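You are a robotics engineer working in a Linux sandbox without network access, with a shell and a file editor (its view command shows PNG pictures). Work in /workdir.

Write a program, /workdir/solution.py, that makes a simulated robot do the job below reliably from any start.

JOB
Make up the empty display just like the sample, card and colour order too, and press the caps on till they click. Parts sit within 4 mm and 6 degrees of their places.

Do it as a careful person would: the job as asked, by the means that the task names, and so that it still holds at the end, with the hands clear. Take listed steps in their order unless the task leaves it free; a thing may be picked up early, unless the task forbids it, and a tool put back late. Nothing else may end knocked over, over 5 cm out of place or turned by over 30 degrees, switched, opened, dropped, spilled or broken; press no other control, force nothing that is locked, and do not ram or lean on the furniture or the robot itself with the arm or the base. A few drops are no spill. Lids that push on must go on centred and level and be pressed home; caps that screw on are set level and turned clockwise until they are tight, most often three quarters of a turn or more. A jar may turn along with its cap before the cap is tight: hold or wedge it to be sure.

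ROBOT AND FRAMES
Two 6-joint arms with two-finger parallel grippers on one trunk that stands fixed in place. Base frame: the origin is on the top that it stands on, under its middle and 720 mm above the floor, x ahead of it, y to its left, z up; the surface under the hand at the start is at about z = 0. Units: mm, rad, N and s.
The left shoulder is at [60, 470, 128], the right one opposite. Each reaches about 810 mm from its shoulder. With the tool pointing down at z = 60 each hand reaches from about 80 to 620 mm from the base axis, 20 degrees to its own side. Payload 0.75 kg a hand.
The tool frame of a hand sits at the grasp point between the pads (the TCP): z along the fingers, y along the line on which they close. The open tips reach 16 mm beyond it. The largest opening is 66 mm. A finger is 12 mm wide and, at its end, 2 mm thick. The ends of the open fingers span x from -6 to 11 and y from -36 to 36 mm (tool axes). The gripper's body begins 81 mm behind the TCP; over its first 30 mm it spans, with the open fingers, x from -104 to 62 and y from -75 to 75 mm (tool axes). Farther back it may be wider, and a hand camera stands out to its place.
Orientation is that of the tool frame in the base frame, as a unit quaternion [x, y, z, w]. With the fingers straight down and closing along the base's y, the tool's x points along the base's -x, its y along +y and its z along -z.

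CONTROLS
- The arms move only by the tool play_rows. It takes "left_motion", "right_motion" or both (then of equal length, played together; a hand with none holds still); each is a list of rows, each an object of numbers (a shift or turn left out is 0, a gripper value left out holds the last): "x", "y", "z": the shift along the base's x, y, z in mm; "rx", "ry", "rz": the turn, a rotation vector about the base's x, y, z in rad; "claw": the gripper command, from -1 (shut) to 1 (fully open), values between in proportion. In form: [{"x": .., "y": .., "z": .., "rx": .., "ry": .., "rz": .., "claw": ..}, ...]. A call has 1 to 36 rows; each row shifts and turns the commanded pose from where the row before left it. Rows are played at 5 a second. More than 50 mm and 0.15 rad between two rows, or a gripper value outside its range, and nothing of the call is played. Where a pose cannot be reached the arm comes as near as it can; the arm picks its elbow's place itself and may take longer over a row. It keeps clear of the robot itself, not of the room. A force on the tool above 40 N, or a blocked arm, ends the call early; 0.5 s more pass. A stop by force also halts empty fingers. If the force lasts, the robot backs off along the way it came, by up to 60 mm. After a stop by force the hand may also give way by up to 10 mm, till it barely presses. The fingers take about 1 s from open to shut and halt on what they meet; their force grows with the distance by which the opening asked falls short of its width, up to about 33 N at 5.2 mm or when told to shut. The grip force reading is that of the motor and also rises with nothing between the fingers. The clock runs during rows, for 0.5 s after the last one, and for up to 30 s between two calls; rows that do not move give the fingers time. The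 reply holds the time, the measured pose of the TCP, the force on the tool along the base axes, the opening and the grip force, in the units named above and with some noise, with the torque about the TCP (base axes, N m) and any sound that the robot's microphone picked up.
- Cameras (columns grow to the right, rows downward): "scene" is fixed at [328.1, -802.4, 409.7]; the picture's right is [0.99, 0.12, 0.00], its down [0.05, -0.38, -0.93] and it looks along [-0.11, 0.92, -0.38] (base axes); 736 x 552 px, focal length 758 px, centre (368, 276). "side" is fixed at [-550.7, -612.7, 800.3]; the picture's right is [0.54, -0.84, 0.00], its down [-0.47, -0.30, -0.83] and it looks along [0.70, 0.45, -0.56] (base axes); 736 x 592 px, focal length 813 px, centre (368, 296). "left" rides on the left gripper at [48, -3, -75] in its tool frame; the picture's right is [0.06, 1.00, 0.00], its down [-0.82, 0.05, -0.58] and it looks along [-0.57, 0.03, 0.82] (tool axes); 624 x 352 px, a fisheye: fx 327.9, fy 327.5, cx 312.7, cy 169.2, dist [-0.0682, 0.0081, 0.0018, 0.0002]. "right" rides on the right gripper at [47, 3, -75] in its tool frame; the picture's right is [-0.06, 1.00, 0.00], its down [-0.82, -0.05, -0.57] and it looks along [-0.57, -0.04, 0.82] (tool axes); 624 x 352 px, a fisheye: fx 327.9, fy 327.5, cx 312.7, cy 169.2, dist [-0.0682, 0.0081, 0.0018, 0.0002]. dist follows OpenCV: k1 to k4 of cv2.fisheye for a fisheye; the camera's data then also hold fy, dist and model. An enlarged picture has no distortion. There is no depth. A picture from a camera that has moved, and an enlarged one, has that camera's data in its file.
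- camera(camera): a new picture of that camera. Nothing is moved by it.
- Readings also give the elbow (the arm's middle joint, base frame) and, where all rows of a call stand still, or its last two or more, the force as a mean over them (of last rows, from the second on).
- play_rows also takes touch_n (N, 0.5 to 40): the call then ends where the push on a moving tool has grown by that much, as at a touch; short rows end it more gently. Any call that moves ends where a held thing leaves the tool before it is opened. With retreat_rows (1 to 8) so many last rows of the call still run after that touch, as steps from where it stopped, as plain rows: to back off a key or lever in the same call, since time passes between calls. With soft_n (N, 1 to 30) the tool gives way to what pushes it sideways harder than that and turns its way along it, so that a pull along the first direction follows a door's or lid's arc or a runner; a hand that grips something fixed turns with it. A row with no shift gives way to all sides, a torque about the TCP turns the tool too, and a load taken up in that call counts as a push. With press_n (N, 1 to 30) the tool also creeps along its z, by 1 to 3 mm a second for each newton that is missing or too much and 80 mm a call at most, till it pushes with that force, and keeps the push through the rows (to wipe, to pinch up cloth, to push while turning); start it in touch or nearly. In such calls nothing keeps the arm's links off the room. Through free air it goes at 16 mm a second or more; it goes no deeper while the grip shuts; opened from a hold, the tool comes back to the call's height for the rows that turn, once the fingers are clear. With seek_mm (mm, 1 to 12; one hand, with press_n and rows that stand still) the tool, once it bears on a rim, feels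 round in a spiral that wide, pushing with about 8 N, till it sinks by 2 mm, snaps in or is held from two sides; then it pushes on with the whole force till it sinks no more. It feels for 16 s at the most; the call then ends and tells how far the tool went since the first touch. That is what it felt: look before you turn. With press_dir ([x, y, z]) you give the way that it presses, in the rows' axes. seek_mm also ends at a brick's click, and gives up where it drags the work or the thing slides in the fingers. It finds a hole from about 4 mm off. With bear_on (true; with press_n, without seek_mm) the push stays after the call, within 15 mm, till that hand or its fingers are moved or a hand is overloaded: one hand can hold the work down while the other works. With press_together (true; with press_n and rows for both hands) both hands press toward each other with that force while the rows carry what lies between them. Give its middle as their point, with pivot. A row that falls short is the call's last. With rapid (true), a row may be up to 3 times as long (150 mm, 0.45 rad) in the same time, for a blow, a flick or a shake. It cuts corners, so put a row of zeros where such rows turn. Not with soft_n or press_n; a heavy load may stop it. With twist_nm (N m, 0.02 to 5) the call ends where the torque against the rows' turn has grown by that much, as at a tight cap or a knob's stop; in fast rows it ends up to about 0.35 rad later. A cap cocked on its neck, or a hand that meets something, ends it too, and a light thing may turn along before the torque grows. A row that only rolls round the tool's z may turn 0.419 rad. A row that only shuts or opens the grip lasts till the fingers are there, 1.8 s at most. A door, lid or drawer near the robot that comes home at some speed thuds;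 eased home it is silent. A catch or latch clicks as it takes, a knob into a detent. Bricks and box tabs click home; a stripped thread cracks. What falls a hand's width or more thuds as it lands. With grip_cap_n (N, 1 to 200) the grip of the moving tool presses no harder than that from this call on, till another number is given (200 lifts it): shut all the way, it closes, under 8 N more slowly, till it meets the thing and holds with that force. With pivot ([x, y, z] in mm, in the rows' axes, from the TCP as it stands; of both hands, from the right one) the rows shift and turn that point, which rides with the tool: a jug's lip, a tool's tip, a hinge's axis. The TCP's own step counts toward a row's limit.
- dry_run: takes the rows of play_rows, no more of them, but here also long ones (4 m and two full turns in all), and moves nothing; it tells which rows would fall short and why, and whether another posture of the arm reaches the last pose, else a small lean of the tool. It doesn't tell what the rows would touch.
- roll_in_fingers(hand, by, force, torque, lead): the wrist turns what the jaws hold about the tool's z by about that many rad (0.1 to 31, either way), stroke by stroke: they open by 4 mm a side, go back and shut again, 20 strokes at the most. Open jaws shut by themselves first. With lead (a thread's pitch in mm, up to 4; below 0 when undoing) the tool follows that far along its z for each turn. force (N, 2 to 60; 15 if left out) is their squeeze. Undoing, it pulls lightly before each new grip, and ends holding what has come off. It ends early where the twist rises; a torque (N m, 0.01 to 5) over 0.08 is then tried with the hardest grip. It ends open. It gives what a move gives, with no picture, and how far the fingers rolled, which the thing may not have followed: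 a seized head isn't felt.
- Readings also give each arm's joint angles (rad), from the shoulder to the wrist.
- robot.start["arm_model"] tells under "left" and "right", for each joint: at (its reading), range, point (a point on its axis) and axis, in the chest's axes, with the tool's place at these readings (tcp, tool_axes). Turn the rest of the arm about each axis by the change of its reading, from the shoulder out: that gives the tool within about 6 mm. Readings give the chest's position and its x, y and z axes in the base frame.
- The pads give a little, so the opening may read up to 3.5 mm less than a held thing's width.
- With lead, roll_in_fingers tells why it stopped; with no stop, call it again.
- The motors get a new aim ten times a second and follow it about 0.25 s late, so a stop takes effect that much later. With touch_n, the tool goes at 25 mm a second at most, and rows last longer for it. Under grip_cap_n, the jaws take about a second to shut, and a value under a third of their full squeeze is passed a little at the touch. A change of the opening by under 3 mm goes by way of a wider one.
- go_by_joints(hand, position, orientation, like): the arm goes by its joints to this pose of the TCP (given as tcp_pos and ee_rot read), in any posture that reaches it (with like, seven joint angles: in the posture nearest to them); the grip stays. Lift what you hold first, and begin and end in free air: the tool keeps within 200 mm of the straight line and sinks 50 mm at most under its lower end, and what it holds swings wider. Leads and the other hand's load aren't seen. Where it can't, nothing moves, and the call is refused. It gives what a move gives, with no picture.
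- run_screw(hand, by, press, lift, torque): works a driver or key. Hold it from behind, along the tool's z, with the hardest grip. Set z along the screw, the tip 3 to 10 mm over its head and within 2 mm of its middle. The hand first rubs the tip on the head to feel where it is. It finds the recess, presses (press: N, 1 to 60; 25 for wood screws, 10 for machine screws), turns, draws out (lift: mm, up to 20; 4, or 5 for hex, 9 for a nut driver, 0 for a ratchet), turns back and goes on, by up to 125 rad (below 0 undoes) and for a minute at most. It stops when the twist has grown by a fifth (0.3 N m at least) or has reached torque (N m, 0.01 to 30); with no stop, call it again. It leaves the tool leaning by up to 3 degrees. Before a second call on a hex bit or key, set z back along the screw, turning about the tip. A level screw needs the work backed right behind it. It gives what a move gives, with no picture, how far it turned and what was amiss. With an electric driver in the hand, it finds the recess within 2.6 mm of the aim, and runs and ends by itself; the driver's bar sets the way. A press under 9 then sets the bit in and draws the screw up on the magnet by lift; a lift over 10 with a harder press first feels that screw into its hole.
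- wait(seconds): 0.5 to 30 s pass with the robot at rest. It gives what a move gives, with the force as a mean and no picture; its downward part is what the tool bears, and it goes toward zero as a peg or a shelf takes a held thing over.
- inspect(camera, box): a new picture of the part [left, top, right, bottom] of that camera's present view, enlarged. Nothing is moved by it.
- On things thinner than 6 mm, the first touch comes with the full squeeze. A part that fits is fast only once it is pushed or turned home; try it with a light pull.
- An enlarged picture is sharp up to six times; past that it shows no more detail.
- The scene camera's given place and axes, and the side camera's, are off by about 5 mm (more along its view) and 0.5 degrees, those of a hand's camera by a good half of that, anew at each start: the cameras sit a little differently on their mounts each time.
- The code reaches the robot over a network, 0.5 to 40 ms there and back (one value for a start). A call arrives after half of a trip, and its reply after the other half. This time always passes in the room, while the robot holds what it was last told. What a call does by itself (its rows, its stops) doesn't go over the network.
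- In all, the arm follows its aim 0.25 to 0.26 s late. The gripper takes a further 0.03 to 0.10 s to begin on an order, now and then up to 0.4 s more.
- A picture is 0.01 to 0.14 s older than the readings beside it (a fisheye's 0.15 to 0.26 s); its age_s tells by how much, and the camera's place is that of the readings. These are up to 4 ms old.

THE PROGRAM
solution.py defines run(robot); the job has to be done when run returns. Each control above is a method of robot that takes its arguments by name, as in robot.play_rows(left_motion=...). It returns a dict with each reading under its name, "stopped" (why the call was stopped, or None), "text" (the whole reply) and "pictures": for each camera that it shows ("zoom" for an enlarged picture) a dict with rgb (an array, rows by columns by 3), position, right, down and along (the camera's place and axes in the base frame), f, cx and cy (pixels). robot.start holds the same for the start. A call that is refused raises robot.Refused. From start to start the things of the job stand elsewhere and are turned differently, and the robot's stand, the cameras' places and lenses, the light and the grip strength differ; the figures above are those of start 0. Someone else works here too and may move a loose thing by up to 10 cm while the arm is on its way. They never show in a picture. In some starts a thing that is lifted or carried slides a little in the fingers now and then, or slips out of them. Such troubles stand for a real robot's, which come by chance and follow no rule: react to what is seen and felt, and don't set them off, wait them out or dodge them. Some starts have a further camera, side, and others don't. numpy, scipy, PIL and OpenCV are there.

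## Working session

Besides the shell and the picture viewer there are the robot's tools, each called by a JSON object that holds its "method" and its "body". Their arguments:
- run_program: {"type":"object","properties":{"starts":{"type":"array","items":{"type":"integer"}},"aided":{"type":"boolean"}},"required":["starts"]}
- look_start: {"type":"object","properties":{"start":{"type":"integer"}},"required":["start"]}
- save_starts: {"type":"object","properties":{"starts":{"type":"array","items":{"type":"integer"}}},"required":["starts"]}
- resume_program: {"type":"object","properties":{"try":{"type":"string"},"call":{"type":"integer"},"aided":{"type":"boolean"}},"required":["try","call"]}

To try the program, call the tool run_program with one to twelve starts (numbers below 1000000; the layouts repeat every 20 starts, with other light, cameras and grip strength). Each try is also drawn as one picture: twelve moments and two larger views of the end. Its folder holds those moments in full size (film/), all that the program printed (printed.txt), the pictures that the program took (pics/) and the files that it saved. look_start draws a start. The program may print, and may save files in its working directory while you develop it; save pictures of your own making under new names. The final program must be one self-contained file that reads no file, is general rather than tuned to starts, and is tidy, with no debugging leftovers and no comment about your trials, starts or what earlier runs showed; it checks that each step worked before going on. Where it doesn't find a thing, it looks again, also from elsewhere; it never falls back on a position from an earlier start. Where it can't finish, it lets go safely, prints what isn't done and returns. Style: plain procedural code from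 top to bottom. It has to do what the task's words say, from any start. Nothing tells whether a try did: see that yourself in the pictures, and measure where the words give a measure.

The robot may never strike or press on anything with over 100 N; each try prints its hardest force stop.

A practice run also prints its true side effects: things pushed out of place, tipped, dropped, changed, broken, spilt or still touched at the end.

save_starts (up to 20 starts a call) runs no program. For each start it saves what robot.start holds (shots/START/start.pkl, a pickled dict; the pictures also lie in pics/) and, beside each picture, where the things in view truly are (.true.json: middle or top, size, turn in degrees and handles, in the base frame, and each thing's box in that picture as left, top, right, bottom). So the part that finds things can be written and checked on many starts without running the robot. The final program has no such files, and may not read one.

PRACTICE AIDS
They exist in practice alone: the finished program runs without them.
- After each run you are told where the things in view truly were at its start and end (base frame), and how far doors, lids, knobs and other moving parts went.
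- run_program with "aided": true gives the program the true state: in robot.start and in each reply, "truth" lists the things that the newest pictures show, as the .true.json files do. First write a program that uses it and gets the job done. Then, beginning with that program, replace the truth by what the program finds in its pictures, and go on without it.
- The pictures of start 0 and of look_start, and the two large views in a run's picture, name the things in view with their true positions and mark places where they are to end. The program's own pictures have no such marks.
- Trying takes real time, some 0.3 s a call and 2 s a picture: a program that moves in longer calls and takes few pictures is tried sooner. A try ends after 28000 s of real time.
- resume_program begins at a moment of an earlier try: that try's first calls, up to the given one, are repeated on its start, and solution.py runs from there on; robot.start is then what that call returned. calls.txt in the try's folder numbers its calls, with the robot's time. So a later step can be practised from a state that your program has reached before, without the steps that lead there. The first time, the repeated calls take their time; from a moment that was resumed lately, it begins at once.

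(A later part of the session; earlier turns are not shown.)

{"method": "run_program", "body": {"starts": [60000,60101,60202,60303,60404,60505,60606,60707,60808,60909,61010,61111]}}

```text
start 60000: the program ran to its end; ended at 845 s after 509 calls; force stops 0; side effects: none; picture: runs/030_start60000/film.png
truly, at the start (base frame, mm): display block middle [231.0, -107.0, 17.0], turned -160.0 degrees; header card middle [496.0, 111.0, 79.0], turned -75.0 degrees; clear tube middle [255.0, 204.0, 52.0], turned -68.0 degrees; brown cone middle [347.0, -237.0, 48.0], turned -88.0 degrees; clear tube middle [274.0, 158.0, 52.0], turned -68.0 degrees; pink cone middle [297.0, -239.0, 48.0], turned -88.0 degrees; clear tube middle [302.0, 223.0, 52.0], turned -68.0 degrees; white cone middle [349.0, -287.0, 48.0], turned -88.0 degrees; clear tube middle [320.0, 176.0, 52.0], turned -68.0 degrees; green cone middle [299.0, -289.0, 48.0], turned -88.0 degrees; brown cap middle [444.0, -261.0, 8.0], turned -12.0 degrees; pink cap middle [397.0, 29.0, 8.0], turned 20.0 degrees; white cap middle [401.0, -157.0, 8.0], turned 87.0 degrees; green cap middle [135.0, -215.0, 8.0], turned 154.0 degrees; cone rack middle [323.0, -263.0, 14.0], turned -88.0 degrees; tube rack middle [288.0, 190.0, 15.0], turned -68.0 degrees
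truly, at the end (base frame, mm): display block middle [231.0, -107.0, 17.0], turned -160.0 degrees; header card middle [241.0, -135.0, 81.0], turned -160.0 degrees; clear tube middle [290.0, -69.0, 55.0], turned 144.0 degrees; brown cone middle [289.0, -68.0, 54.0], turned 174.0 degrees; clear tube middle [247.0, -83.0, 55.0], turned 134.0 degrees; pink cone middle [246.0, -83.0, 54.0], turned 172.0 degrees; clear tube middle [204.0, -100.0, 55.0], turned 117.0 degrees; white cone middle [203.0, -100.0, 54.0], turned 175.0 degrees; clear tube middle [161.0, -117.0, 55.0], turned 119.0 degrees; green cone middle [161.0, -117.0, 54.0], turned -178.0 degrees; brown cap middle [290.0, -69.0, 97.0], turned -4.0 degrees; pink cap middle [247.0, -83.0, 97.0], turned 14.0 degrees; white cap middle [204.0, -100.0, 97.0], turned 117.0 degrees; green cap middle [161.0, -117.0, 97.0], turned 107.0 degrees; cone rack middle [320.0, -264.0, 14.0], turned -89.0 degrees; tube rack middle [287.0, 191.0, 15.0], turned -69.0 degrees
The display is made up.

start 60101: the program ran to its end; ended at 1020 s after 617 calls; force stops 0; side effects: none; picture: runs/030_start60101/film.png
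truly, at the start (base frame, mm): display block middle [117.0, 238.0, 17.0], turned 47.0 degrees; header card middle [469.0, 159.0, 79.0], turned -86.0 degrees; clear tube middle [265.0, 313.0, 52.0], turned -94.0 degrees; brown cone middle [426.0, -166.0, 48.0], turned -96.0 degrees; clear tube middle [261.0, 263.0, 52.0], turned -94.0 degrees; pink cone middle [377.0, -161.0, 48.0], turned -96.0 degrees; clear tube middle [315.0, 309.0, 52.0], turned -94.0 degrees; white cone middle [421.0, -216.0, 48.0], turned -96.0 degrees; clear tube middle [311.0, 259.0, 52.0], turned -94.0 degrees; green cone middle [372.0, -211.0, 48.0], turned -96.0 degrees; brown cap middle [337.0, 113.0, 8.0], turned 105.0 degrees; pink cap middle [349.0, 178.0, 8.0], turned -85.0 degrees; white cap middle [285.0, -268.0, 8.0], turned 10.0 degrees; green cap middle [382.0, 64.0, 8.0], turned 91.0 degrees; cone rack middle [399.0, -189.0, 14.0], turned -96.0 degrees; tube rack middle [288.0, 286.0, 15.0], turned -94.0 degrees
truly, at the end (base frame, mm): display block middle [117.0, 238.0, 17.0], turned 48.0 degrees; header card middle [98.0, 257.0, 81.0], turned 48.0 degrees; clear tube middle [145.0, 245.0, 55.0], turned -13.0 degrees; brown cone middle [84.0, 177.0, 54.0], turned 36.0 degrees; clear tube middle [83.0, 176.0, 55.0], turned -109.0 degrees; pink cone middle [114.0, 212.0, 54.0], turned 65.0 degrees; clear tube middle [175.0, 279.0, 55.0], turned -124.0 degrees; white cone middle [146.0, 246.0, 54.0], turned -166.0 degrees; clear tube middle [113.0, 211.0, 55.0], turned -133.0 degrees; green cone middle [175.0, 277.0, 54.0], turned -34.0 degrees; brown cap middle [83.0, 176.0, 97.0], turned 83.0 degrees; pink cap middle [113.0, 211.0, 97.0], turned -125.0 degrees; white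 cap middle [145.0, 245.0, 97.0], turned 83.0 degrees; green cap middle [175.0, 279.0, 97.0], turned -158.0 degrees; tube rack middle [285.0, 287.0, 15.0], turned -94.0 degrees
The display is made up.

start 60202: the program ran to its end; ended at 1032 s after 628 calls; force stops 0; side effects: none; picture: runs/030_start60202/film.png
truly, at the start (base frame, mm): display block middle [222.0, -4.0, 17.0], turned -52.0 degrees; header card middle [444.0, 163.0, 79.0], turned -70.0 degrees; clear tube middle [188.0, 260.0, 52.0], turned -123.0 degrees; brown cone middle [294.0, -261.0, 48.0], turned -73.0 degrees; clear tube middle [161.0, 218.0, 52.0], turned -123.0 degrees; pink cone middle [246.0, -276.0, 48.0], turned -73.0 degrees; clear tube middle [230.0, 233.0, 52.0], turned -123.0 degrees; white cone middle [309.0, -309.0, 48.0], turned -73.0 degrees; clear tube middle [203.0, 191.0, 52.0], turned -123.0 degrees; green cone middle [261.0, -323.0, 48.0], turned -73.0 degrees; brown cap middle [373.0, -158.0, 8.0], turned -20.0 degrees; pink cap middle [296.0, -163.0, 8.0], turned -107.0 degrees; white cap middle [421.0, -148.0, 8.0], turned -91.0 degrees; green cap middle [80.0, -84.0, 8.0], turned -90.0 degrees; cone rack middle [277.0, -292.0, 14.0], turned -73.0 degrees; card holder middle [442.0, 163.0, 12.0], turned -70.0 degrees
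truly, at the end (base frame, mm): display block middle [222.0, -3.0, 17.0], turned -51.0 degrees; header card middle [244.0, 14.0, 81.0], turned -51.0 degrees; clear tube middle [224.0, -32.0, 55.0], turned 74.0 degrees; brown cone middle [168.0, 40.0, 54.0], turned 88.0 degrees; clear tube middle [166.0, 41.0, 55.0], turned -113.0 degrees; pink cone middle [196.0, 4.0, 54.0], turned 84.0 degrees; clear tube middle [253.0, -67.0, 55.0], turned 64.0 degrees; white cone middle [224.0, -32.0, 54.0], turned 89.0 degrees; clear tube middle [195.0, 4.0, 55.0], turned -118.0 degrees; green cone middle [253.0, -67.0, 54.0], turned 70.0 degrees; brown cap middle [166.0, 41.0, 97.0], turned 60.0 degrees; pink cap middle [195.0, 4.0, 97.0], turned -71.0 degrees; white cap middle [224.0, -32.0, 97.0], turned 90.0 degrees; green cap middle [253.0, -67.0, 97.0], turned 9.0 degrees; cone rack middle [276.0, -294.0, 14.0], turned -73.0 degrees; tube rack middle [193.0, 229.0, 15.0], turned -123.0 degrees
Looking again: the pink cone does not sit in its place.
The display is made up.

start 60303: the program ran to its end; ended at 862 s after 520 calls; force stops 0; side effects: none; picture: runs/030_start60303/film.png
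truly, at the start (base frame, mm): display block middle [200.0, -156.0, 17.0], turned 77.0 degrees; header card middle [402.0, 172.0, 79.0], turned -70.0 degrees; clear tube middle [220.0, 139.0, 52.0], turned -60.0 degrees; brown cone middle [417.0, -305.0, 48.0], turned -88.0 degrees; clear tube middle [246.0, 96.0, 52.0], turned -60.0 degrees; pink cone middle [367.0, -307.0, 48.0], turned -88.0 degrees; clear tube middle [264.0, 164.0, 52.0], turned -60.0 degrees; white cone middle [419.0, -355.0, 48.0], turned -88.0 degrees; clear tube middle [289.0, 121.0, 52.0], turned -60.0 degrees; green cone middle [369.0, -357.0, 48.0], turned -88.0 degrees; brown cap middle [335.0, -74.0, 8.0], turned 50.0 degrees; pink cap middle [404.0, -458.0, 8.0], turned -62.0 degrees; white cap middle [268.0, 5.0, 8.0], turned -131.0 degrees; green cap middle [118.0, 43.0, 8.0], turned -112.0 degrees; tube rack middle [255.0, 130.0, 15.0], turned -60.0 degrees; card holder middle [400.0, 171.0, 12.0], turned -70.0 degrees
truly, at the end (base frame, mm): display block middle [200.0, -157.0, 17.0], turned 78.0 degrees; header card middle [172.0, -150.0, 81.0], turned 77.0 degrees; clear tube middle [200.0, -228.0, 55.0], turned 100.0 degrees; brown cone middle [200.0, -228.0, 54.0], turned -39.0 degrees; clear tube middle [211.0, -182.0, 55.0], turned 88.0 degrees; pink cone middle [211.0, -182.0, 54.0], turned -42.0 degrees; clear tube middle [221.0, -138.0, 55.0], turned -60.0 degrees; white cone middle [221.0, -139.0, 54.0], turned -19.0 degrees; clear tube middle [231.0, -93.0, 55.0], turned -72.0 degrees; green cone middle [231.0, -93.0, 54.0], turned 108.0 degrees; brown cap middle [200.0, -228.0, 97.0], turned 56.0 degrees; pink cap middle [211.0, -182.0, 97.0], turned 170.0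 degrees; white cap middle [221.0, -138.0, 97.0], turned 85.0 degrees; green cap middle [231.0, -93.0, 97.0], turned -148.0 degrees; cone rack middle [391.0, -332.0, 14.0], turned -89.0 degrees
The display is made up.

start 60404: the program ran to its end; ended at 910 s after 573 calls; force stops 0; side effects: none; picture: runs/030_start60404/film.png
truly, at the start (base frame, mm): display block middle [424.0, 1.0, 17.0], turned -19.0 degrees; header card middle [397.0, 195.0, 79.0], turned -88.0 degrees; clear tube middle [256.0, 231.0, 52.0], turned -116.0 degrees; brown cone middle [365.0, -191.0, 48.0], turned -60.0 degrees; clear tube middle [234.0, 186.0, 52.0], turned -116.0 degrees; pink cone middle [321.0, -216.0, 48.0], turned -60.0 degrees; clear tube middle [301.0, 209.0, 52.0], turned -116.0 degrees; white cone middle [390.0, -235.0, 48.0], turned -60.0 degrees; clear tube middle [279.0, 164.0, 52.0], turned -116.0 degrees; green cone middle [346.0, -259.0, 48.0], turned -60.0 degrees; brown cap middle [285.0, -109.0, 8.0], turned -169.0 degrees; pink cap middle [231.0, -333.0, 8.0], turned -79.0 degrees; white cap middle [221.0, -61.0, 8.0], turned 123.0 degrees; green cap middle [139.0, -236.0, 8.0], turned -114.0 degrees; card holder middle [395.0, 195.0, 12.0], turned -88.0 degrees; tube rack middle [268.0, 198.0, 15.0], turned -116.0 degrees
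truly, at the end (base frame, mm): display block middle [424.0, 2.0, 17.0], turned -18.0 degrees; header card middle [433.0, 29.0, 81.0], turned -19.0 degrees; clear tube middle [441.0, -20.0, 55.0], turned 157.0 degrees; brown cone middle [353.0, 9.0, 54.0], turned 78.0 degrees; clear tube middle [353.0, 8.0, 55.0], turned 104.0 degrees; pink cone middle [397.0, -6.0, 54.0], turned 100.0 degrees; clear tube middle [484.0, -35.0, 55.0], turned 123.0 degrees; white cone middle [440.0, -20.0, 54.0], turned 40.0 degrees; clear tube middle [397.0, -6.0, 55.0], turned 104.0 degrees; green cone middle [485.0, -36.0, 54.0], turned 66.0 degrees; brown cap middle [353.0, 8.0, 97.0], turned 5.0 degrees; pink cap middle [397.0, -6.0, 97.0], turned 14.0 degrees; white cap middle [441.0, -20.0, 97.0], turned -111.0 degrees; green cap middle [484.0, -35.0, 97.0], turned -165.0 degrees; cone rack middle [354.0, -227.0, 14.0], turned -60.0 degrees; tube rack middle [262.0, 200.0, 15.0], turned -115.0 degrees
The display is made up.

start 60505: the program ran to its end; ended at 814 s after 515 calls; force stops 0; side effects: none; picture: runs/030_start60505/film.png
truly, at the start (base frame, mm): display block middle [358.0, 10.0, 17.0], turned 33.0 degrees; header card middle [408.0, 225.0, 79.0], turned -92.0 degrees; clear tube middle [251.0, 296.0, 52.0], turned -87.0 degrees; brown cone middle [464.0, -131.0, 48.0], turned -65.0 degrees; clear tube middle [254.0, 246.0, 52.0], turned -87.0 degrees; pink cone middle [419.0, -152.0, 48.0], turned -65.0 degrees; clear tube middle [301.0, 298.0, 52.0], turned -87.0 degrees; white cone middle [485.0, -176.0, 48.0], turned -65.0 degrees; clear tube middle [304.0, 248.0, 52.0], turned -87.0 degrees; green cone middle [440.0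, -197.0, 48.0], turned -65.0 degrees; brown cap middle [165.0, 6.0, 8.0], turned -21.0 degrees; pink cap middle [103.0, -1.0, 8.0], turned -87.0 degrees; white cap middle [346.0, -225.0, 8.0], turned 56.0 degrees; green cap middle [281.0, -261.0, 8.0], turned 33.0 degrees; cone rack middle [452.0, -164.0, 14.0], turned -65.0 degrees; card holder middle [405.0, 225.0, 12.0], turned -92.0 degrees
truly, at the end (base frame, mm): display block middle [358.0, 10.0, 17.0], turned 34.0 degrees; header card middle [341.0, 34.0, 81.0], turned 33.0 degrees; clear tube middle [309.0, -41.0, 55.0], turned 55.0 degrees; brown cone middle [309.0, -41.0, 54.0], turned -44.0 degrees; clear tube middle [348.0, -16.0, 55.0], turned 31.0 degrees; pink cone middle [347.0, -17.0, 54.0], turned 84.0 degrees; clear tube middle [386.0, 9.0, 55.0], turned -114.0 degrees; white cone middle [386.0, 10.0, 54.0], turned -53.0 degrees; clear tube middle [425.0, 34.0, 55.0], turned -96.0 degrees; green cone middle [424.0, 34.0, 54.0], turned 34.0 degrees; brown cap middle [309.0, -41.0, 97.0], turned 93.0 degrees; pink cap middle [348.0, -16.0, 97.0], turned 108.0 degrees; white cap middle [386.0, 9.0, 97.0], turned -166.0 degrees; green cap middle [425.0, 34.0, 97.0], turned -123.0 degrees; tube rack middle [272.0, 274.0, 15.0], turned -86.0 degrees; card holder middle [403.0, 226.0, 12.0], turned -92.0 degrees
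The display is made up.

start 60606: the program ran to its end; ended at 952 s after 568 calls; force stops 0; side effects: none; picture: runs/030_start60606/film.png
truly, at the start (base frame, mm): display block middle [452.0, 16.0, 17.0], turned -88.0 degrees; header card middle [440.0, 253.0, 79.0], turned -72.0 degrees; clear tube middle [238.0, 179.0, 52.0], turned -90.0 degrees; brown cone middle [341.0, -68.0, 48.0], turned -85.0 degrees; clear tube middle [238.0, 129.0, 52.0], turned -90.0 degrees; pink cone middle [291.0, -72.0, 48.0], turned -85.0 degrees; clear tube middle [288.0, 178.0, 52.0], turned -90.0 degrees; white cone middle [345.0, -118.0, 48.0], turned -85.0 degrees; clear tube middle [288.0, 128.0, 52.0], turned -90.0 degrees; green cone middle [295.0, -122.0, 48.0], turned -85.0 degrees; brown cap middle [149.0, 70.0, 8.0], turned -129.0 degrees; pink cap middle [424.0, -150.0, 8.0], turned 116.0 degrees; white cap middle [497.0, -243.0, 8.0], turned 102.0 degrees; green cap middle [217.0, -14.0, 8.0], turned 54.0 degrees; tube rack middle [263.0, 154.0, 15.0], turned -90.0 degrees; cone rack middle [318.0, -95.0, 14.0], turned -85.0 degrees
truly, at the end (base frame, mm): display block middle [452.0, 16.0, 17.0], turned -88.0 degrees; header card middle [480.0, 16.0, 81.0], turned -88.0 degrees; clear tube middle [434.0, 84.0, 55.0], turned -80.0 degrees; brown cone middle [433.0, 84.0, 54.0], turned -72.0 degrees; clear tube middle [435.0, 38.0, 55.0], turned 40.0 degrees; pink cone middle [434.0, 38.0, 54.0], turned -72.0 degrees; clear tube middle [436.0, -8.0, 55.0], turned 109.0 degrees; white cone middle [437.0, -8.0, 54.0], turned 178.0 degrees; clear tube middle [438.0, -54.0, 55.0], turned -126.0 degrees; green cone middle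 [437.0, -52.0, 54.0], turned 138.0 degrees; brown cap middle [434.0, 84.0, 97.0], turned 32.0 degrees; pink cap middle [435.0, 38.0, 97.0], turned 44.0 degrees; white cap middle [436.0, -8.0, 97.0], turned 171.0 degrees; green cap middle [438.0, -54.0, 97.0], turned -92.0 degrees; card holder middle [438.0, 252.0, 12.0], turned -72.0 degrees
The display is made up.

start 60707: the program ran to its end; ended at 862 s after 538 calls; force stops 0; side effects: none; picture: runs/030_start60707/film.png
truly, at the start (base frame, mm): display block middle [237.0, -13.0, 17.0], turned 178.0 degrees; header card middle [434.0, 231.0, 79.0], turned -114.0 degrees; clear tube middle [188.0, 146.0, 52.0], turned -93.0 degrees; brown cone middle [435.0, -161.0, 48.0], turned -93.0 degrees; clear tube middle [185.0, 96.0, 52.0], turned -93.0 degrees; pink cone middle [385.0, -158.0, 48.0], turned -93.0 degrees; clear tube middle [238.0, 144.0, 52.0], turned -93.0 degrees; white cone middle [432.0, -211.0, 48.0], turned -93.0 degrees; clear tube middle [235.0, 94.0, 52.0], turned -93.0 degrees; green cone middle [382.0, -208.0, 48.0], turned -93.0 degrees; brown cap middle [403.0, 58.0, 8.0], turned -14.0 degrees; pink cap middle [213.0, -100.0, 8.0], turned -65.0 degrees; white cap middle [244.0, -253.0, 8.0], turned 135.0 degrees; green cap middle [347.0, 114.0, 8.0], turned 127.0 degrees; cone rack middle [409.0, -185.0, 14.0], turned -93.0 degrees; tube rack middle [212.0, 120.0, 15.0], turned -93.0 degrees
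truly, at the end (base frame, mm): display block middle [237.0, -13.0, 17.0], turned 178.0 degrees; header card middle [236.0, -39.0, 81.0], turned 178.0 degrees; clear tube middle [306.0, 1.0, 55.0], turned -93.0 degrees; brown cone middle [306.0, 1.0, 54.0], turned 44.0 degrees; clear tube middle [261.0, 2.0, 55.0], turned -56.0 degrees; pink cone middle [260.0, 2.0, 54.0], turned 55.0 degrees; clear tube middle [214.0, 4.0, 55.0], turned 166.0 degrees; white cone middle [215.0, 3.0, 54.0], turned 103.0 degrees; clear tube middle [168.0, 6.0, 55.0], turned -95.0 degrees; green cone middle [168.0, 6.0, 54.0], turned 64.0 degrees; brown cap middle [306.0, 1.0, 97.0], turned -119.0 degrees; pink cap middle [261.0, 2.0, 97.0], turned -62.0 degrees; white cap middle [214.0, 4.0, 97.0], turned -72.0 degrees; green cap middle [168.0, 6.0, 97.0], turned 65.0 degrees; card holder middle [430.0, 233.0, 12.0], turned -114.0 degrees
The display is made up.

start 60808: the program ran to its end; ended at 951 s after 589 calls; force stops 0; side effects: none; picture: runs/030_start60808/film.png
truly, at the start (base frame, mm): display block middle [230.0, -54.0, 17.0], turned -63.0 degrees; header card middle [394.0, 57.0, 79.0], turned -95.0 degrees; clear tube middle [122.0, 198.0, 52.0], turned -63.0 degrees; brown cone middle [276.0, -223.0, 48.0], turned -100.0 degrees; clear tube middle [145.0, 154.0, 52.0], turned -63.0 degrees; pink cone middle [227.0, -215.0, 48.0], turned -100.0 degrees; clear tube middle [167.0, 221.0, 52.0], turned -63.0 degrees; white cone middle [268.0, -272.0, 48.0], turned -100.0 degrees; clear tube middle [189.0, 176.0, 52.0], turned -63.0 degrees; green cone middle [218.0, -264.0, 48.0], turned -100.0 degrees; brown cap middle [46.0,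 -206.0, 8.0], turned 84.0 degrees; pink cap middle [367.0, -163.0, 8.0], turned 76.0 degrees; white cap middle [50.0, -106.0, 8.0], turned 19.0 degrees; green cap middle [457.0, -233.0, 8.0], turned 153.0 degrees; card holder middle [391.0, 58.0, 12.0], turned -95.0 degrees; cone rack middle [247.0, -244.0, 14.0], turned -100.0 degrees
truly, at the end (base frame, mm): display block middle [230.0, -54.0, 17.0], turned -63.0 degrees; header card middle [253.0, -42.0, 81.0], turned -63.0 degrees; clear tube middle [184.0, 1.0, 55.0], turned 172.0 degrees; brown cone middle [184.0, 0.0, 54.0], turned 80.0 degrees; clear tube middle [205.0, -40.0, 55.0], turned 174.0 degrees; pink cone middle [204.0, -40.0, 54.0], turned 56.0 degrees; clear tube middle [226.0, -81.0, 55.0], turned 146.0 degrees; white cone middle [226.0, -81.0, 54.0], turned 73.0 degrees; clear tube middle [247.0, -122.0, 55.0], turned 159.0 degrees; green cone middle [247.0, -121.0, 54.0], turned -80.0 degrees; brown cap middle [184.0, 1.0, 97.0], turned -156.0 degrees; pink cap middle [205.0, -40.0, 97.0], turned 100.0 degrees; white cap middle [226.0, -81.0, 97.0], turned 132.0 degrees; green cap middle [247.0, -122.0, 97.0], turned -6.0 degrees; cone rack middle [245.0, -247.0, 14.0], turned -100.0 degrees
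The display is made up.

start 60909: the program ran to its end; ended at 932 s after 570 calls; force stops 0; side effects: none; picture: runs/030_start60909/film.png
truly, at the start (base frame, mm): display block middle [274.0, -25.0, 17.0], turned 4.0 degrees; header card middle [384.0, 210.0, 79.0], turned -80.0 degrees; clear tube middle [187.0, 244.0, 52.0], turned -70.0 degrees; brown cone middle [471.0, -135.0, 48.0], turned -78.0 degrees; clear tube middle [205.0, 197.0, 52.0], turned -70.0 degrees; pink cone middle [422.0, -145.0, 48.0], turned -78.0 degrees; clear tube middle [234.0, 262.0, 52.0], turned -70.0 degrees; white cone middle [482.0, -184.0, 48.0], turned -78.0 degrees; clear tube middle [252.0, 215.0, 52.0], turned -70.0 degrees; green cone middle [433.0, -194.0, 48.0], turned -78.0 degrees; brown cap middle [327.0, -359.0, 8.0], turned -129.0 degrees; pink cap middle [428.0, 69.0, 8.0], turned 84.0 degrees; white cap middle [67.0, -81.0, 8.0], turned -35.0 degrees; green cap middle [292.0, -167.0, 8.0], turned 23.0 degrees; card holder middle [382.0, 209.0, 12.0], turned -80.0 degrees; tube rack middle [219.0, 229.0, 15.0], turned -70.0 degrees
truly, at the end (base frame, mm): display block middle [274.0, -27.0, 17.0], turned 4.0 degrees; header card middle [272.0, -1.0, 81.0], turned 4.0 degrees; clear tube middle [206.0, -48.0, 55.0], turned 167.0 degrees; brown cone middle [206.0, -48.0, 54.0], turned -64.0 degrees; clear tube middle [252.0, -45.0, 55.0], turned 179.0 degrees; pink cone middle [252.0, -45.0, 54.0], turned -179.0 degrees; clear tube middle [298.0, -41.0, 55.0], turned 157.0 degrees; white cone middle [299.0, -41.0, 54.0], turned -54.0 degrees; clear tube middle [344.0, -38.0, 55.0], turned 163.0 degrees; green cone middle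 [345.0, -39.0, 54.0], turned 170.0 degrees; brown cap middle [206.0, -48.0, 97.0], turned -86.0 degrees; pink cap middle [252.0, -45.0, 97.0], turned 81.0 degrees; white cap middle [298.0, -41.0, 97.0], turned -31.0 degrees; green cap middle [344.0, -38.0, 97.0], turned -137.0 degrees; tube rack middle [218.0, 232.0, 15.0], turned -70.0 degrees; card holder middle [381.0, 210.0, 12.0], turned -80.0 degrees
The display is made up.

start 61010: the program ran to its end; ended at 1427 s after 806 calls; force stops 0; side effects: none; picture: runs/030_start61010/film.png
truly, at the start (base frame, mm): display block middle [320.0, 115.0, 17.0], turned -44.0 degrees; header card middle [504.0, 256.0, 79.0], turned -77.0 degrees; clear tube middle [337.0, 356.0, 52.0], turned -106.0 degrees; brown cone middle [408.0, -175.0, 48.0], turned -103.0 degrees; clear tube middle [323.0, 308.0, 52.0], turned -106.0 degrees; pink cone middle [360.0, -163.0, 48.0], turned -103.0 degrees; clear tube middle [385.0, 342.0, 52.0], turned -106.0 degrees; white cone middle [397.0, -223.0, 48.0], turned -103.0 degrees; clear tube middle [371.0, 294.0, 52.0], turned -106.0 degrees; green cone middle [348.0, -212.0, 48.0], turned -103.0 degrees; brown cap middle [157.0, -133.0, 8.0], turned -99.0 degrees; pink cap middle [290.0, -219.0, 8.0], turned -174.0 degrees; white cap middle [333.0, -74.0, 8.0], turned -171.0 degrees; green cap middle [468.0, 101.0, 8.0], turned -85.0 degrees; cone rack middle [378.0, -193.0, 14.0], turned -103.0 degrees; tube rack middle [354.0, 325.0, 15.0], turned -106.0 degrees
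truly, at the end (base frame, mm): display block middle [320.0, 115.0, 17.0], turned -44.0 degrees; header card middle [338.0, 135.0, 81.0], turned -44.0 degrees; clear tube middle [325.0, 88.0, 55.0], turned -135.0 degrees; brown cone middle [342.0, 245.0, 5.0], turned 113.0 degrees; clear tube middle [259.0, 152.0, 55.0], turned -134.0 degrees; pink cone middle [292.0, 120.0, 54.0], turned 152.0 degrees; clear tube middle [359.0, 55.0, 55.0], turned -122.0 degrees; white cone middle [326.0, 88.0, 54.0], turned -164.0 degrees; clear tube middle [292.0, 119.0, 55.0], turned -105.0 degrees; green cone middle [359.0, 56.0, 54.0], turned 155.0 degrees; brown cap middle [157.0, -133.0, 8.0], turned -99.0 degrees; pink cap middle [292.0, 119.0, 97.0], turned 39.0 degrees; white cap middle [325.0, 88.0, 97.0], turned 1.0 degrees; green cap middle [359.0, 55.0, 97.0], turned -65.0 degrees; tube rack middle [351.0, 326.0, 15.0], turned -107.0 degrees
Looking again: the brown cone does not sit in its place.
Looking again: the brown cone is not found.
Looking again: the brown cone is not found.
Looking again: the brown cone is not found.
Looking again: the brown cone is not found.
Looking again: the brown cone is not found.
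Looking again: the brown cone is not found.
Looking again: the brown cone is not found.
Not in place: brown cone, brown cap.

start 61111: the program ran to its end; ended at 956 s after 591 calls; force stops 0; side effects: none; picture: runs/030_start61111/film.png
truly, at the start (base frame, mm): display block middle [397.0, -12.0, 17.0], turned 175.0 degrees; header card middle [462.0, 238.0, 79.0], turned -119.0 degrees; clear tube middle [258.0, 213.0, 52.0], turned -81.0 degrees; brown cone middle [336.0, -147.0, 48.0], turned -92.0 degrees; clear tube middle [266.0, 164.0, 52.0], turned -81.0 degrees; pink cone middle [286.0, -145.0, 48.0], turned -92.0 degrees; clear tube middle [308.0, 221.0, 52.0], turned -81.0 degrees; white cone middle [334.0, -197.0, 48.0], turned -92.0 degrees; clear tube middle [316.0, 172.0, 52.0], turned -81.0 degrees; green cone middle [284.0, -195.0, 48.0], turned -92.0 degrees; brown cap middle [283.0, 81.0, 8.0], turned 10.0 degrees; pink cap middle [219.0, -329.0, 8.0], turned 150.0 degrees; white cap middle [411.0, 132.0, 8.0], turned 35.0 degrees; green cap middle [149.0, -143.0, 8.0], turned -69.0 degrees; cone rack middle [310.0, -171.0, 14.0], turned -92.0 degrees; tube rack middle [287.0, 193.0, 15.0], turned -81.0 degrees
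truly, at the end (base frame, mm): display block middle [397.0, -10.0, 17.0], turned 174.0 degrees; header card middle [393.0, -39.0, 81.0], turned 174.0 degrees; clear tube middle [467.0, -1.0, 55.0], turned 149.0 degrees; brown cone middle [469.0, -2.0, 54.0], turned -180.0 degrees; clear tube middle [422.0, 4.0, 55.0], turned 149.0 degrees; pink cone middle [422.0, 4.0, 54.0], turned 171.0 degrees; clear tube middle [375.0, 9.0, 55.0], turned 118.0 degrees; white cone middle [375.0, 9.0, 54.0], turned 139.0 degrees; clear tube middle [330.0, 13.0, 55.0], turned 110.0 degrees; green cone middle [331.0, 13.0, 54.0], turned 142.0 degrees; brown cap middle [467.0, -1.0, 97.0], turned 89.0 degrees; pink cap middle [422.0, 4.0, 97.0], turned -68.0 degrees; white cap middle [375.0, 9.0, 97.0], turned 2.0 degrees; green cap middle [330.0, 13.0, 97.0], turned 74.0 degrees; tube rack middle [285.0, 196.0, 15.0], turned -82.0 degrees
The display is made up.
```

View /workdir/runs/030_start61010/film.png

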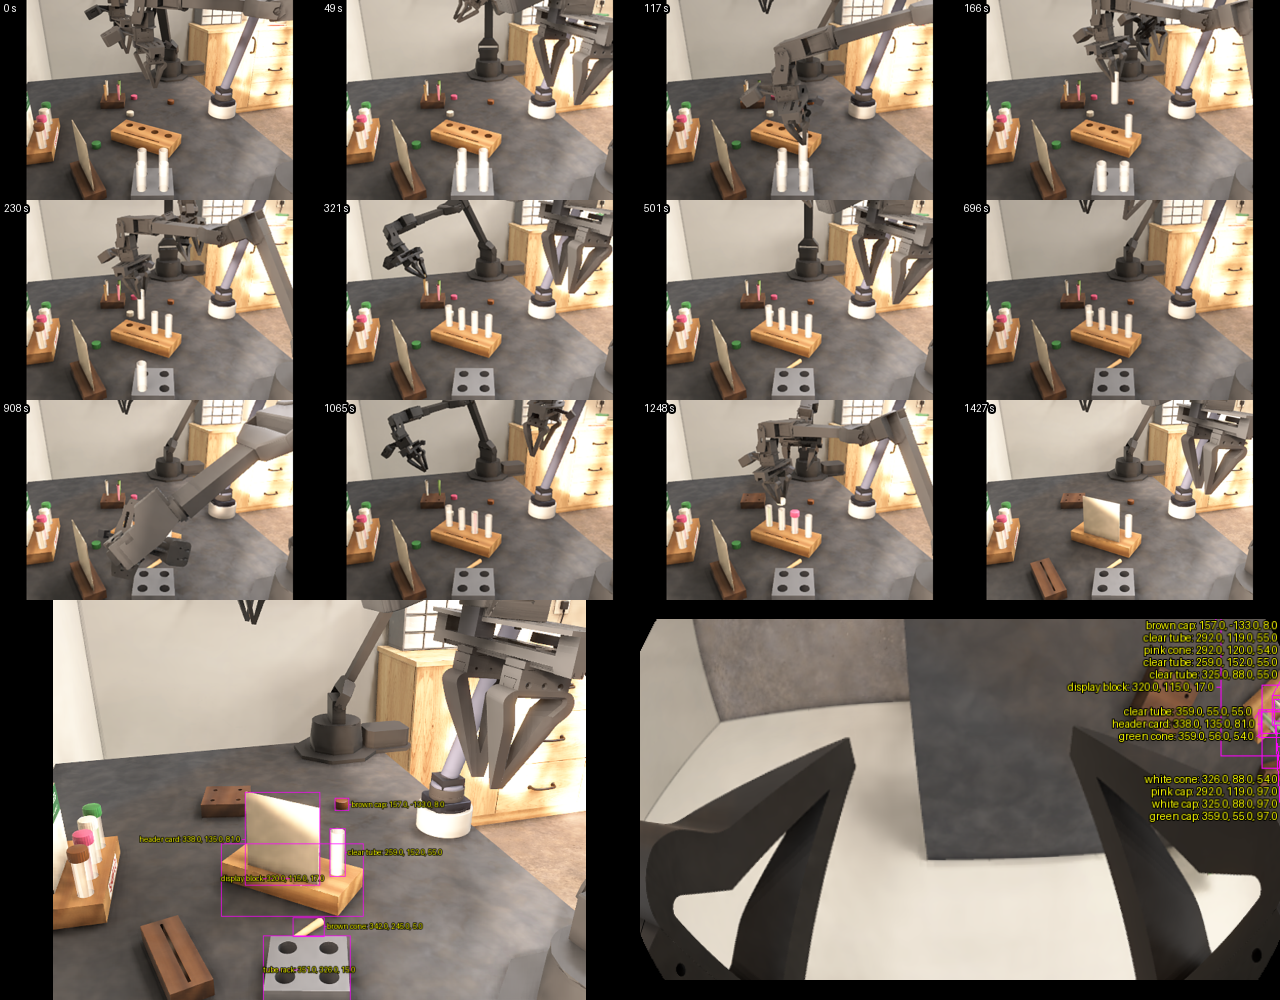

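```bash
cd /workdir && ls runs/030_start61010 runs/030_start61010/film && ls runs/030_start61010/pics | wc -l && head -c 600 runs/030_start61010/calls.txt; grep -n -i 'heard\|thud' runs/030_start61010/calls.txt | head; cat src/z_dev.py
```

```text
runs/030_start61010:
calls.txt
film
film.png
pics
printed.txt
solution.py

runs/030_start61010/film:
00_0s.png
01_49s.png
02_117s.png
03_166s.png
04_230s.png
05_321s.png
06_501s.png
07_696s.png
08_908s.png
09_1065s.png
10_1248s.png
11_1427s.png
526
1 3.1 s play_rows
2 3.9 s go_by_joints
3 7.3 s play_rows
4 8.1 s go_by_joints
5 10.6 s play_rows
6 10.6 s inspect
7 16.2 s play_rows
8 16.2 s inspect
9 18.0 s play_rows
10 18.0 s inspect
11 20.2 s play_rows
12 20.2 s inspect
13 28.1 s play_rows
14 29.2 s play_rows
15 29.2 s inspect
16 31.9 s play_rows
17 31.9 s inspect
18 34.4 s play_rows
19 34.5 s inspect
20 36.3 s play_rows
21 36.4 s inspect
22 40.9 s play_rows
23 43.4 s play_rows
24 43.4 s inspect
25 49.0 s play_rows
26 49.0 s inspect
27 50.7 s play_rows
28 50.7 s inspect
29 52.8 s play_rows
30 52.8 s inspect
31 60.8 s play_rows
32 62.0 s p

# ---------------------------------------------------------------- development harness
import pickle, time as _time, os as _os, traceback as _tb
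RESUME = None
_log = open('log.txt', 'w')
_state = dict(n=0, t=0., shown=0)
np.set_printoptions(precision=2, suppress=True, linewidth=200)
def _fmt(a):
    if isinstance(a, (float, np.floating)): return '%.2f' % a
    if isinstance(a, (tuple, list)): return '(' + ' '.join(_fmt(b) for b in a) + ')'
    return str(a).replace('\n', '')
def log(*a):
    print('[%d %.0fs]' % (_state['n'], _state['t']), *map(_fmt, a), file=_log, flush=True)
def SHOW(view, thing, T, tag=''):
    im = np.clip(view['img'], 0, 255).astype(np.uint8)
    for th, P in (zip(thing, T) if isinstance(thing, list) else [(thing, T)]):
        E = edges(view, th, P, 7)
        for u in in_picture(view, P, E)[0] if len(E) else []:
            cv2.circle(im, tuple(np.round((u - .5) * 16).astype(int).tolist()), 16, (0, 255, 255), -1, cv2.LINE_AA, 4)
    _os.makedirs('dbg', exist_ok=True); _state['shown'] += 1
    name = '%04d_%03d_%s' % (_state['n'], _state['shown'], (tag or (thing[0] if isinstance(thing, list) else thing)['name']).replace(' ', ''))
    cv2.putText(im, name, (5, 18), 0, .6, (255, 255, 0), 2)
    cv2.imwrite('dbg/%s.jpg' % name, im[..., ::-1], [1, 90])
_states = open('states.pkl', 'wb')
def _snap(): return arms, {n: {k: v for k, v in t.items() if k != 'shapes'} for n, t in things.items()}, {k: v for k, v in job.items() if k != 'robot'}
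_make_view, _fit = make_view, fit
def make_view(hand, picture): return dict(_make_view(hand, picture), n=_state['n'])
def fit(thing, views, spread, frame=None, start=None):
    r = _fit(thing, views, spread, frame, start)
    if 'seat' in things.get('card', {}) and thing['name'] in things and len(views) < 4:
        import sys
        pickle.dump(('fit', _state['n'], _snap(), dict(name=thing['name'], views=[{k: x for k, x in v.items() if k not in ('img', 'gradients')} for v in views],
                    spread=spread, frame=frame, start=start, res=r, by='/'.join(sys._getframe(k).f_code.co_name for k in (1, 2, 3)))), _states)
    return r
class _Logged:
    def __init__(s, robot):
        s.robot, s.start, s.f = robot, robot.start, open('replies.pkl', 'wb'); s.Refused = robot.Refused; s.upto = 0
        if RESUME and type(robot).__name__ != 'Replay':
            s.old, s.upto = open('/workdir/runs/%s/replies.pkl' % RESUME[0], 'rb'), RESUME[1]; s.start = pickle.load(s.old)
        pickle.dump(s.start, s.f)
    def __getattr__(s, name):
        def call(**k):
            if _state['n'] < s.upto:
                n0, k0, r = pickle.load(s.old); assert n0 == name, ('resume diverged', _state['n'], n0, name)
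            else: r = getattr(s.robot, name)(**k)
            pickle.dump(('state', _state['n'], _snap()), _states); _states.flush()
            _state['n'] += 1; _state['t'] = r.get('time', _state['t'])
            if type(s.robot).__name__ != 'Replay': pickle.dump((name, k, r), s.f); s.f.flush()
            _state['truth'] = r.get('truth') or _state.get('truth')
            _tubes = [np.array(t['centre']) for t in r.get('truth') or [] if t['name'] == 'clear tube']
            for t in r.get('truth') or []:
                if t['name'].endswith(' cone') and _tubes:
                    o = min((np.array(t['centre']) - c for c in _tubes), key=lambda o: np.hypot(*o[:2]))
                    if np.hypot(*o[:2]) < 8 and o[2] < 45 and abs(o - _state.get(t['name'], 99)).max() > .35:
                        _state[t['name']] = o; log('TRUECONE', t['name'], o, np.hypot(*o[:2]), t.get('size'))
            if r.get('stopped'): log('STOPPED', r['stopped'])
            for l in r['text'].split('\n'):
                if not l.startswith(('time', 'left_', 'right_', 'chest')) and name != 'inspect' and l.strip() and 'joints allow' not in l: log('TEXT', l[:300])
            return r
        return call
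ONLY = None
_work_on = work_on
def work_on(part):
    if ONLY is None or part['kind'] in ONLY: _work_on(part)
_measure_held = measure_held
def measure_held(hand, views, spread=IN_FINGERS):
    _measure_held(hand, views, spread)
    t = {t['name']: t for t in _state.get('truth') or []}
    if 'header card' in t and 'display block' in t and arms[hand]['load'] == 'card':
        B = flat(*t['display block']['centre'][:2], np.radians(t['display block']['yaw']))
        log('TRUTH', apply(inv(B), t['header card']['centre']), 'MINE', apply(inv(things['block']['T']) @ things['card']['T'], [0, 0, 72.5]))
_run = run
def run(robot):
    t = _time.time()
    try: _run(_Logged(robot))
    except Exception:
        log(_tb.format_exc()); print('CRASH', _tb.format_exc()[-400:])
    pickle.dump(('state', _state['n'], _snap()), _states); _states.flush()
    log('real', _time.time() - t, 'cpu', _time.process_time())
```

```bash
cd /workdir && awk '$2>305 && $2<385' runs/030_start61010/calls.txt | tr '\n' ';'; echo; ls runs/030_start61010/pics | sed -n 100,200p | grep png | tr '\n' ' '; ls *.py | tr '\n' ' '
```

```text
183 307.7 s play_rows;184 307.7 s inspect;185 309.2 s play_rows;186 310.5 s play_rows;187 310.6 s inspect;188 312.2 s play_rows;189 313.3 s play_rows;190 316.4 s play_rows;191 318.0 s play_rows;192 319.5 s play_rows;193 321.1 s play_rows;194 329.2 s play_rows;195 334.3 s play_rows;196 337.2 s play_rows;197 337.2 s inspect;198 337.3 s inspect;199 339.3 s play_rows;200 340.9 s play_rows;201 340.9 s inspect;202 340.9 s inspect;203 343.9 s play_rows;204 345.0 s play_rows;205 346.8 s play_rows;206 348.3 s play_rows;207 349.8 s play_rows;208 351.7 s play_rows;209 351.7 s inspect;210 351.8 s inspect;211 353.2 s play_rows;212 354.3 s play_rows;213 355.4 s play_rows;214 356.6 s play_rows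;215 357.7 s play_rows;216 359.1 s play_rows;217 360.6 s play_rows;218 362.1 s play_rows;219 363.7 s play_rows;220 363.7 s inspect;221 363.8 s inspect;222 366.6 s play_rows;223 367.9 s play_rows;224 369.5 s play_rows;225 371.0 s play_rows;226 372.6 s play_rows;227 379.5 s play_rows;228 384.9 s play_rows;229 384.9 s inspect;
187_zoom.png 194_zoom.png 195_zoom.png 208_zoom.png 209_zoom.png 213_zoom.png 216_zoom.png 227_zoom.png 228_zoom.png 232_zoom.png 233_zoom.png 240_zoom.png 241_zoom.png 252_zoom.png 253_zoom.png 262_zoom.png 264_zoom.png 266_zoom.png 269_zoom.png 272_zoom.png 274_zoom.png 276_zoom.png 279_zoom.png 281_zoom.png 283_zoom.png 287_zoom.png 289_zoom.png 291_zoom.png 293_zoom.png 296_zoom.png 300_zoom.png 303_zoom.png 305_zoom.png 307_zoom.png 310_zoom.png 313_zoom.png 315_zoom.png 317_zoom.png 320_zoom.png 322_zoom.png 324_zoom.png 328_zoom.png 330_zoom.png 332_zoom.png 334_zoom.png 337_zoom.png 340_zoom.png 344_zoom.png 346_zoom.png 348_zoom.png 351_zoom.png an1.py build.py cal1.py cal2.py cal3.py dev.py e1.py e_now.py ed.py geo.py kin.py lib0.py lint.py m1.py m2.py mkfall.py mkheld.py mont.py plot.py snap.py solution.py solution_030.py surv.py t1.py t10.py t11.py t12.py t13.py t14.py t15.py t16.py t17.py t18.py t19.py t2.py t20.py t21.py t22.py t23.py t24.py t25.py t26.py t27.py t28.py t29.py t3.py t30.py t31.py t32.py t33.py t34.py t35.py t36.py t37.py t38.py t39.py t4.py t5.py t6.py t7.py t8.py t9.py truth.py vis.py 
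```

```bash
cd /workdir && ls runs/030_start61010/pics | grep png | tr '\n' ' ' | cut -c1-1800; echo; awk '$4=="inspect"{printf "%s ", $1}' runs/030_start61010/calls.txt | cut -c1-700; echo; cat mont.py; cat runs/030_start61010/pics/209_zoom.json | head -c 900
```

```text
000_left.png 000_right.png 000_scene.png 000_side.png 007_zoom.png 010_zoom.png 012_zoom.png 014_zoom.png 018_zoom.png 020_zoom.png 023_zoom.png 025_zoom.png 029_zoom.png 032_zoom.png 034_zoom.png 036_zoom.png 040_zoom.png 042_zoom.png 045_zoom.png 047_zoom.png 052_zoom.png 055_zoom.png 067_zoom.png 068_zoom.png 075_zoom.png 076_zoom.png 088_zoom.png 089_zoom.png 091_zoom.png 094_zoom.png 103_zoom.png 104_zoom.png 112_zoom.png 113_zoom.png 121_zoom.png 122_zoom.png 133_zoom.png 134_zoom.png 136_zoom.png 140_zoom.png 151_zoom.png 152_zoom.png 160_zoom.png 161_zoom.png 170_zoom.png 171_zoom.png 173_zoom.png 176_zoom.png 186_zoom.png 187_zoom.png 194_zoom.png 195_zoom.png 208_zoom.png 209_zoom.png 213_zoom.png 216_zoom.png 227_zoom.png 228_zoom.png 232_zoom.png 233_zoom.png 240_zoom.png 241_zoom.png 252_zoom.png 253_zoom.png 262_zoom.png 264_zoom.png 266_zoom.png 269_zoom.png 272_zoom.png 274_zoom.png 276_zoom.png 279_zoom.png 281_zoom.png 283_zoom.png 287_zoom.png 289_zoom.png 291_zoom.png 293_zoom.png 296_zoom.png 300_zoom.png 303_zoom.png 305_zoom.png 307_zoom.png 310_zoom.png 313_zoom.png 315_zoom.png 317_zoom.png 320_zoom.png 322_zoom.png 324_zoom.png 328_zoom.png 330_zoom.png 332_zoom.png 334_zoom.png 337_zoom.png 340_zoom.png 344_zoom.png 346_zoom.png 348_zoom.png 351_zoom.png 353_zoom.png 355_zoom.png 357_zoom.png 361_zoom.png 363_zoom.png 365_zoom.png 368_zoom.png 370_zoom.png 372_zoom.png 374_zoom.png 378_zoom.png 381_zoom.png 384_zoom.png 386_zoom.png 388_zoom.png 392_zoom.png 394_zoom.png 396_zoom.png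 398_zoom.png 401_zoom.png 403_zoom.png 405_zoom.png 408_zoom.png 411_zoom.png 413_zoom.png 415_zoom.png 418_zoom.png 421_zoom.png 424_zoom.png 426_zoom.png 429_zoom.png 432_zoom.png 434_zoom.png 436_zoom.png 438_zoom.png 441_zoom.png 443_zoom.png 445_zoom.png 449_

6 8 10 12 15 17 19 21 24 26 28 30 33 35 37 39 42 45 54 55 61 62 72 73 75 78 85 86 93 94 101 102 112 113 115 118 128 129 136 137 145 146 148 151 159 160 167 168 180 181 184 187 197 198 201 202 209 210 220 221 229 231 233 236 238 240 242 245 247 249 252 254 256 258 261 264 267 269 271 274 276 278 280 283 285 287 290 292 294 296 299 302 305 307 309 312 314 316 318 321 323 325 328 330 332 334 337 340 343 345 347 350 352 354 356 359 361 363 366 368 370 372 375 378 381 383 385 388 390 392 394 397 399 401 404 406 408 410 413 416 419 421 423 426 428 430 432 435 437 439 442 444 446 448 451 454 457 459 461 464 466 468 470 473 475 477 480 482 484 486 489 492 495 497 499 502 504 506 508 511 513 515 518 

import sys
from PIL import Image
def mont(files,out,cols=3,scale=1.0):
    ims=[Image.open(f).convert('RGB') if isinstance(f,str) else Image.fromarray(f) for f in files]
    ims=[i.resize((int(i.width*scale),int(i.height*scale)),Image.LANCZOS) for i in ims]
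    w=max(i.width for i in ims);h=max(i.height for i in ims)
    W=Image.new('RGB',(w*min(cols,len(ims)),h*((len(ims)+cols-1)//cols)))
    for k,i in enumerate(ims): W.paste(i,(k%cols*w,k//cols*h))
    W.save(out)
if __name__=='__main__': mont(sys.argv[4:],sys.argv[1],int(sys.argv[2]),float(sys.argv[3]))
{"position": [516.4, -93.0, 227.8], "right": [0.7683, 0.1212, -0.6286], "down": [-0.2135, -0.8771, -0.4302], "along": [-0.6035, 0.4648, -0.6479], "f": 568.0, "cx": 346.5, "cy": 375.4, "age_s": 0.241}
```

```bash
cd /workdir/runs/030_start61010/pics && python3 /workdir/mont.py /tmp/m.png 4 0.6 227_zoom.png 232_zoom.png 240_zoom.png 252_zoom.png 228_zoom.png 233_zoom.png 241_zoom.png 253_zoom.png
```

```text
(no output)
```

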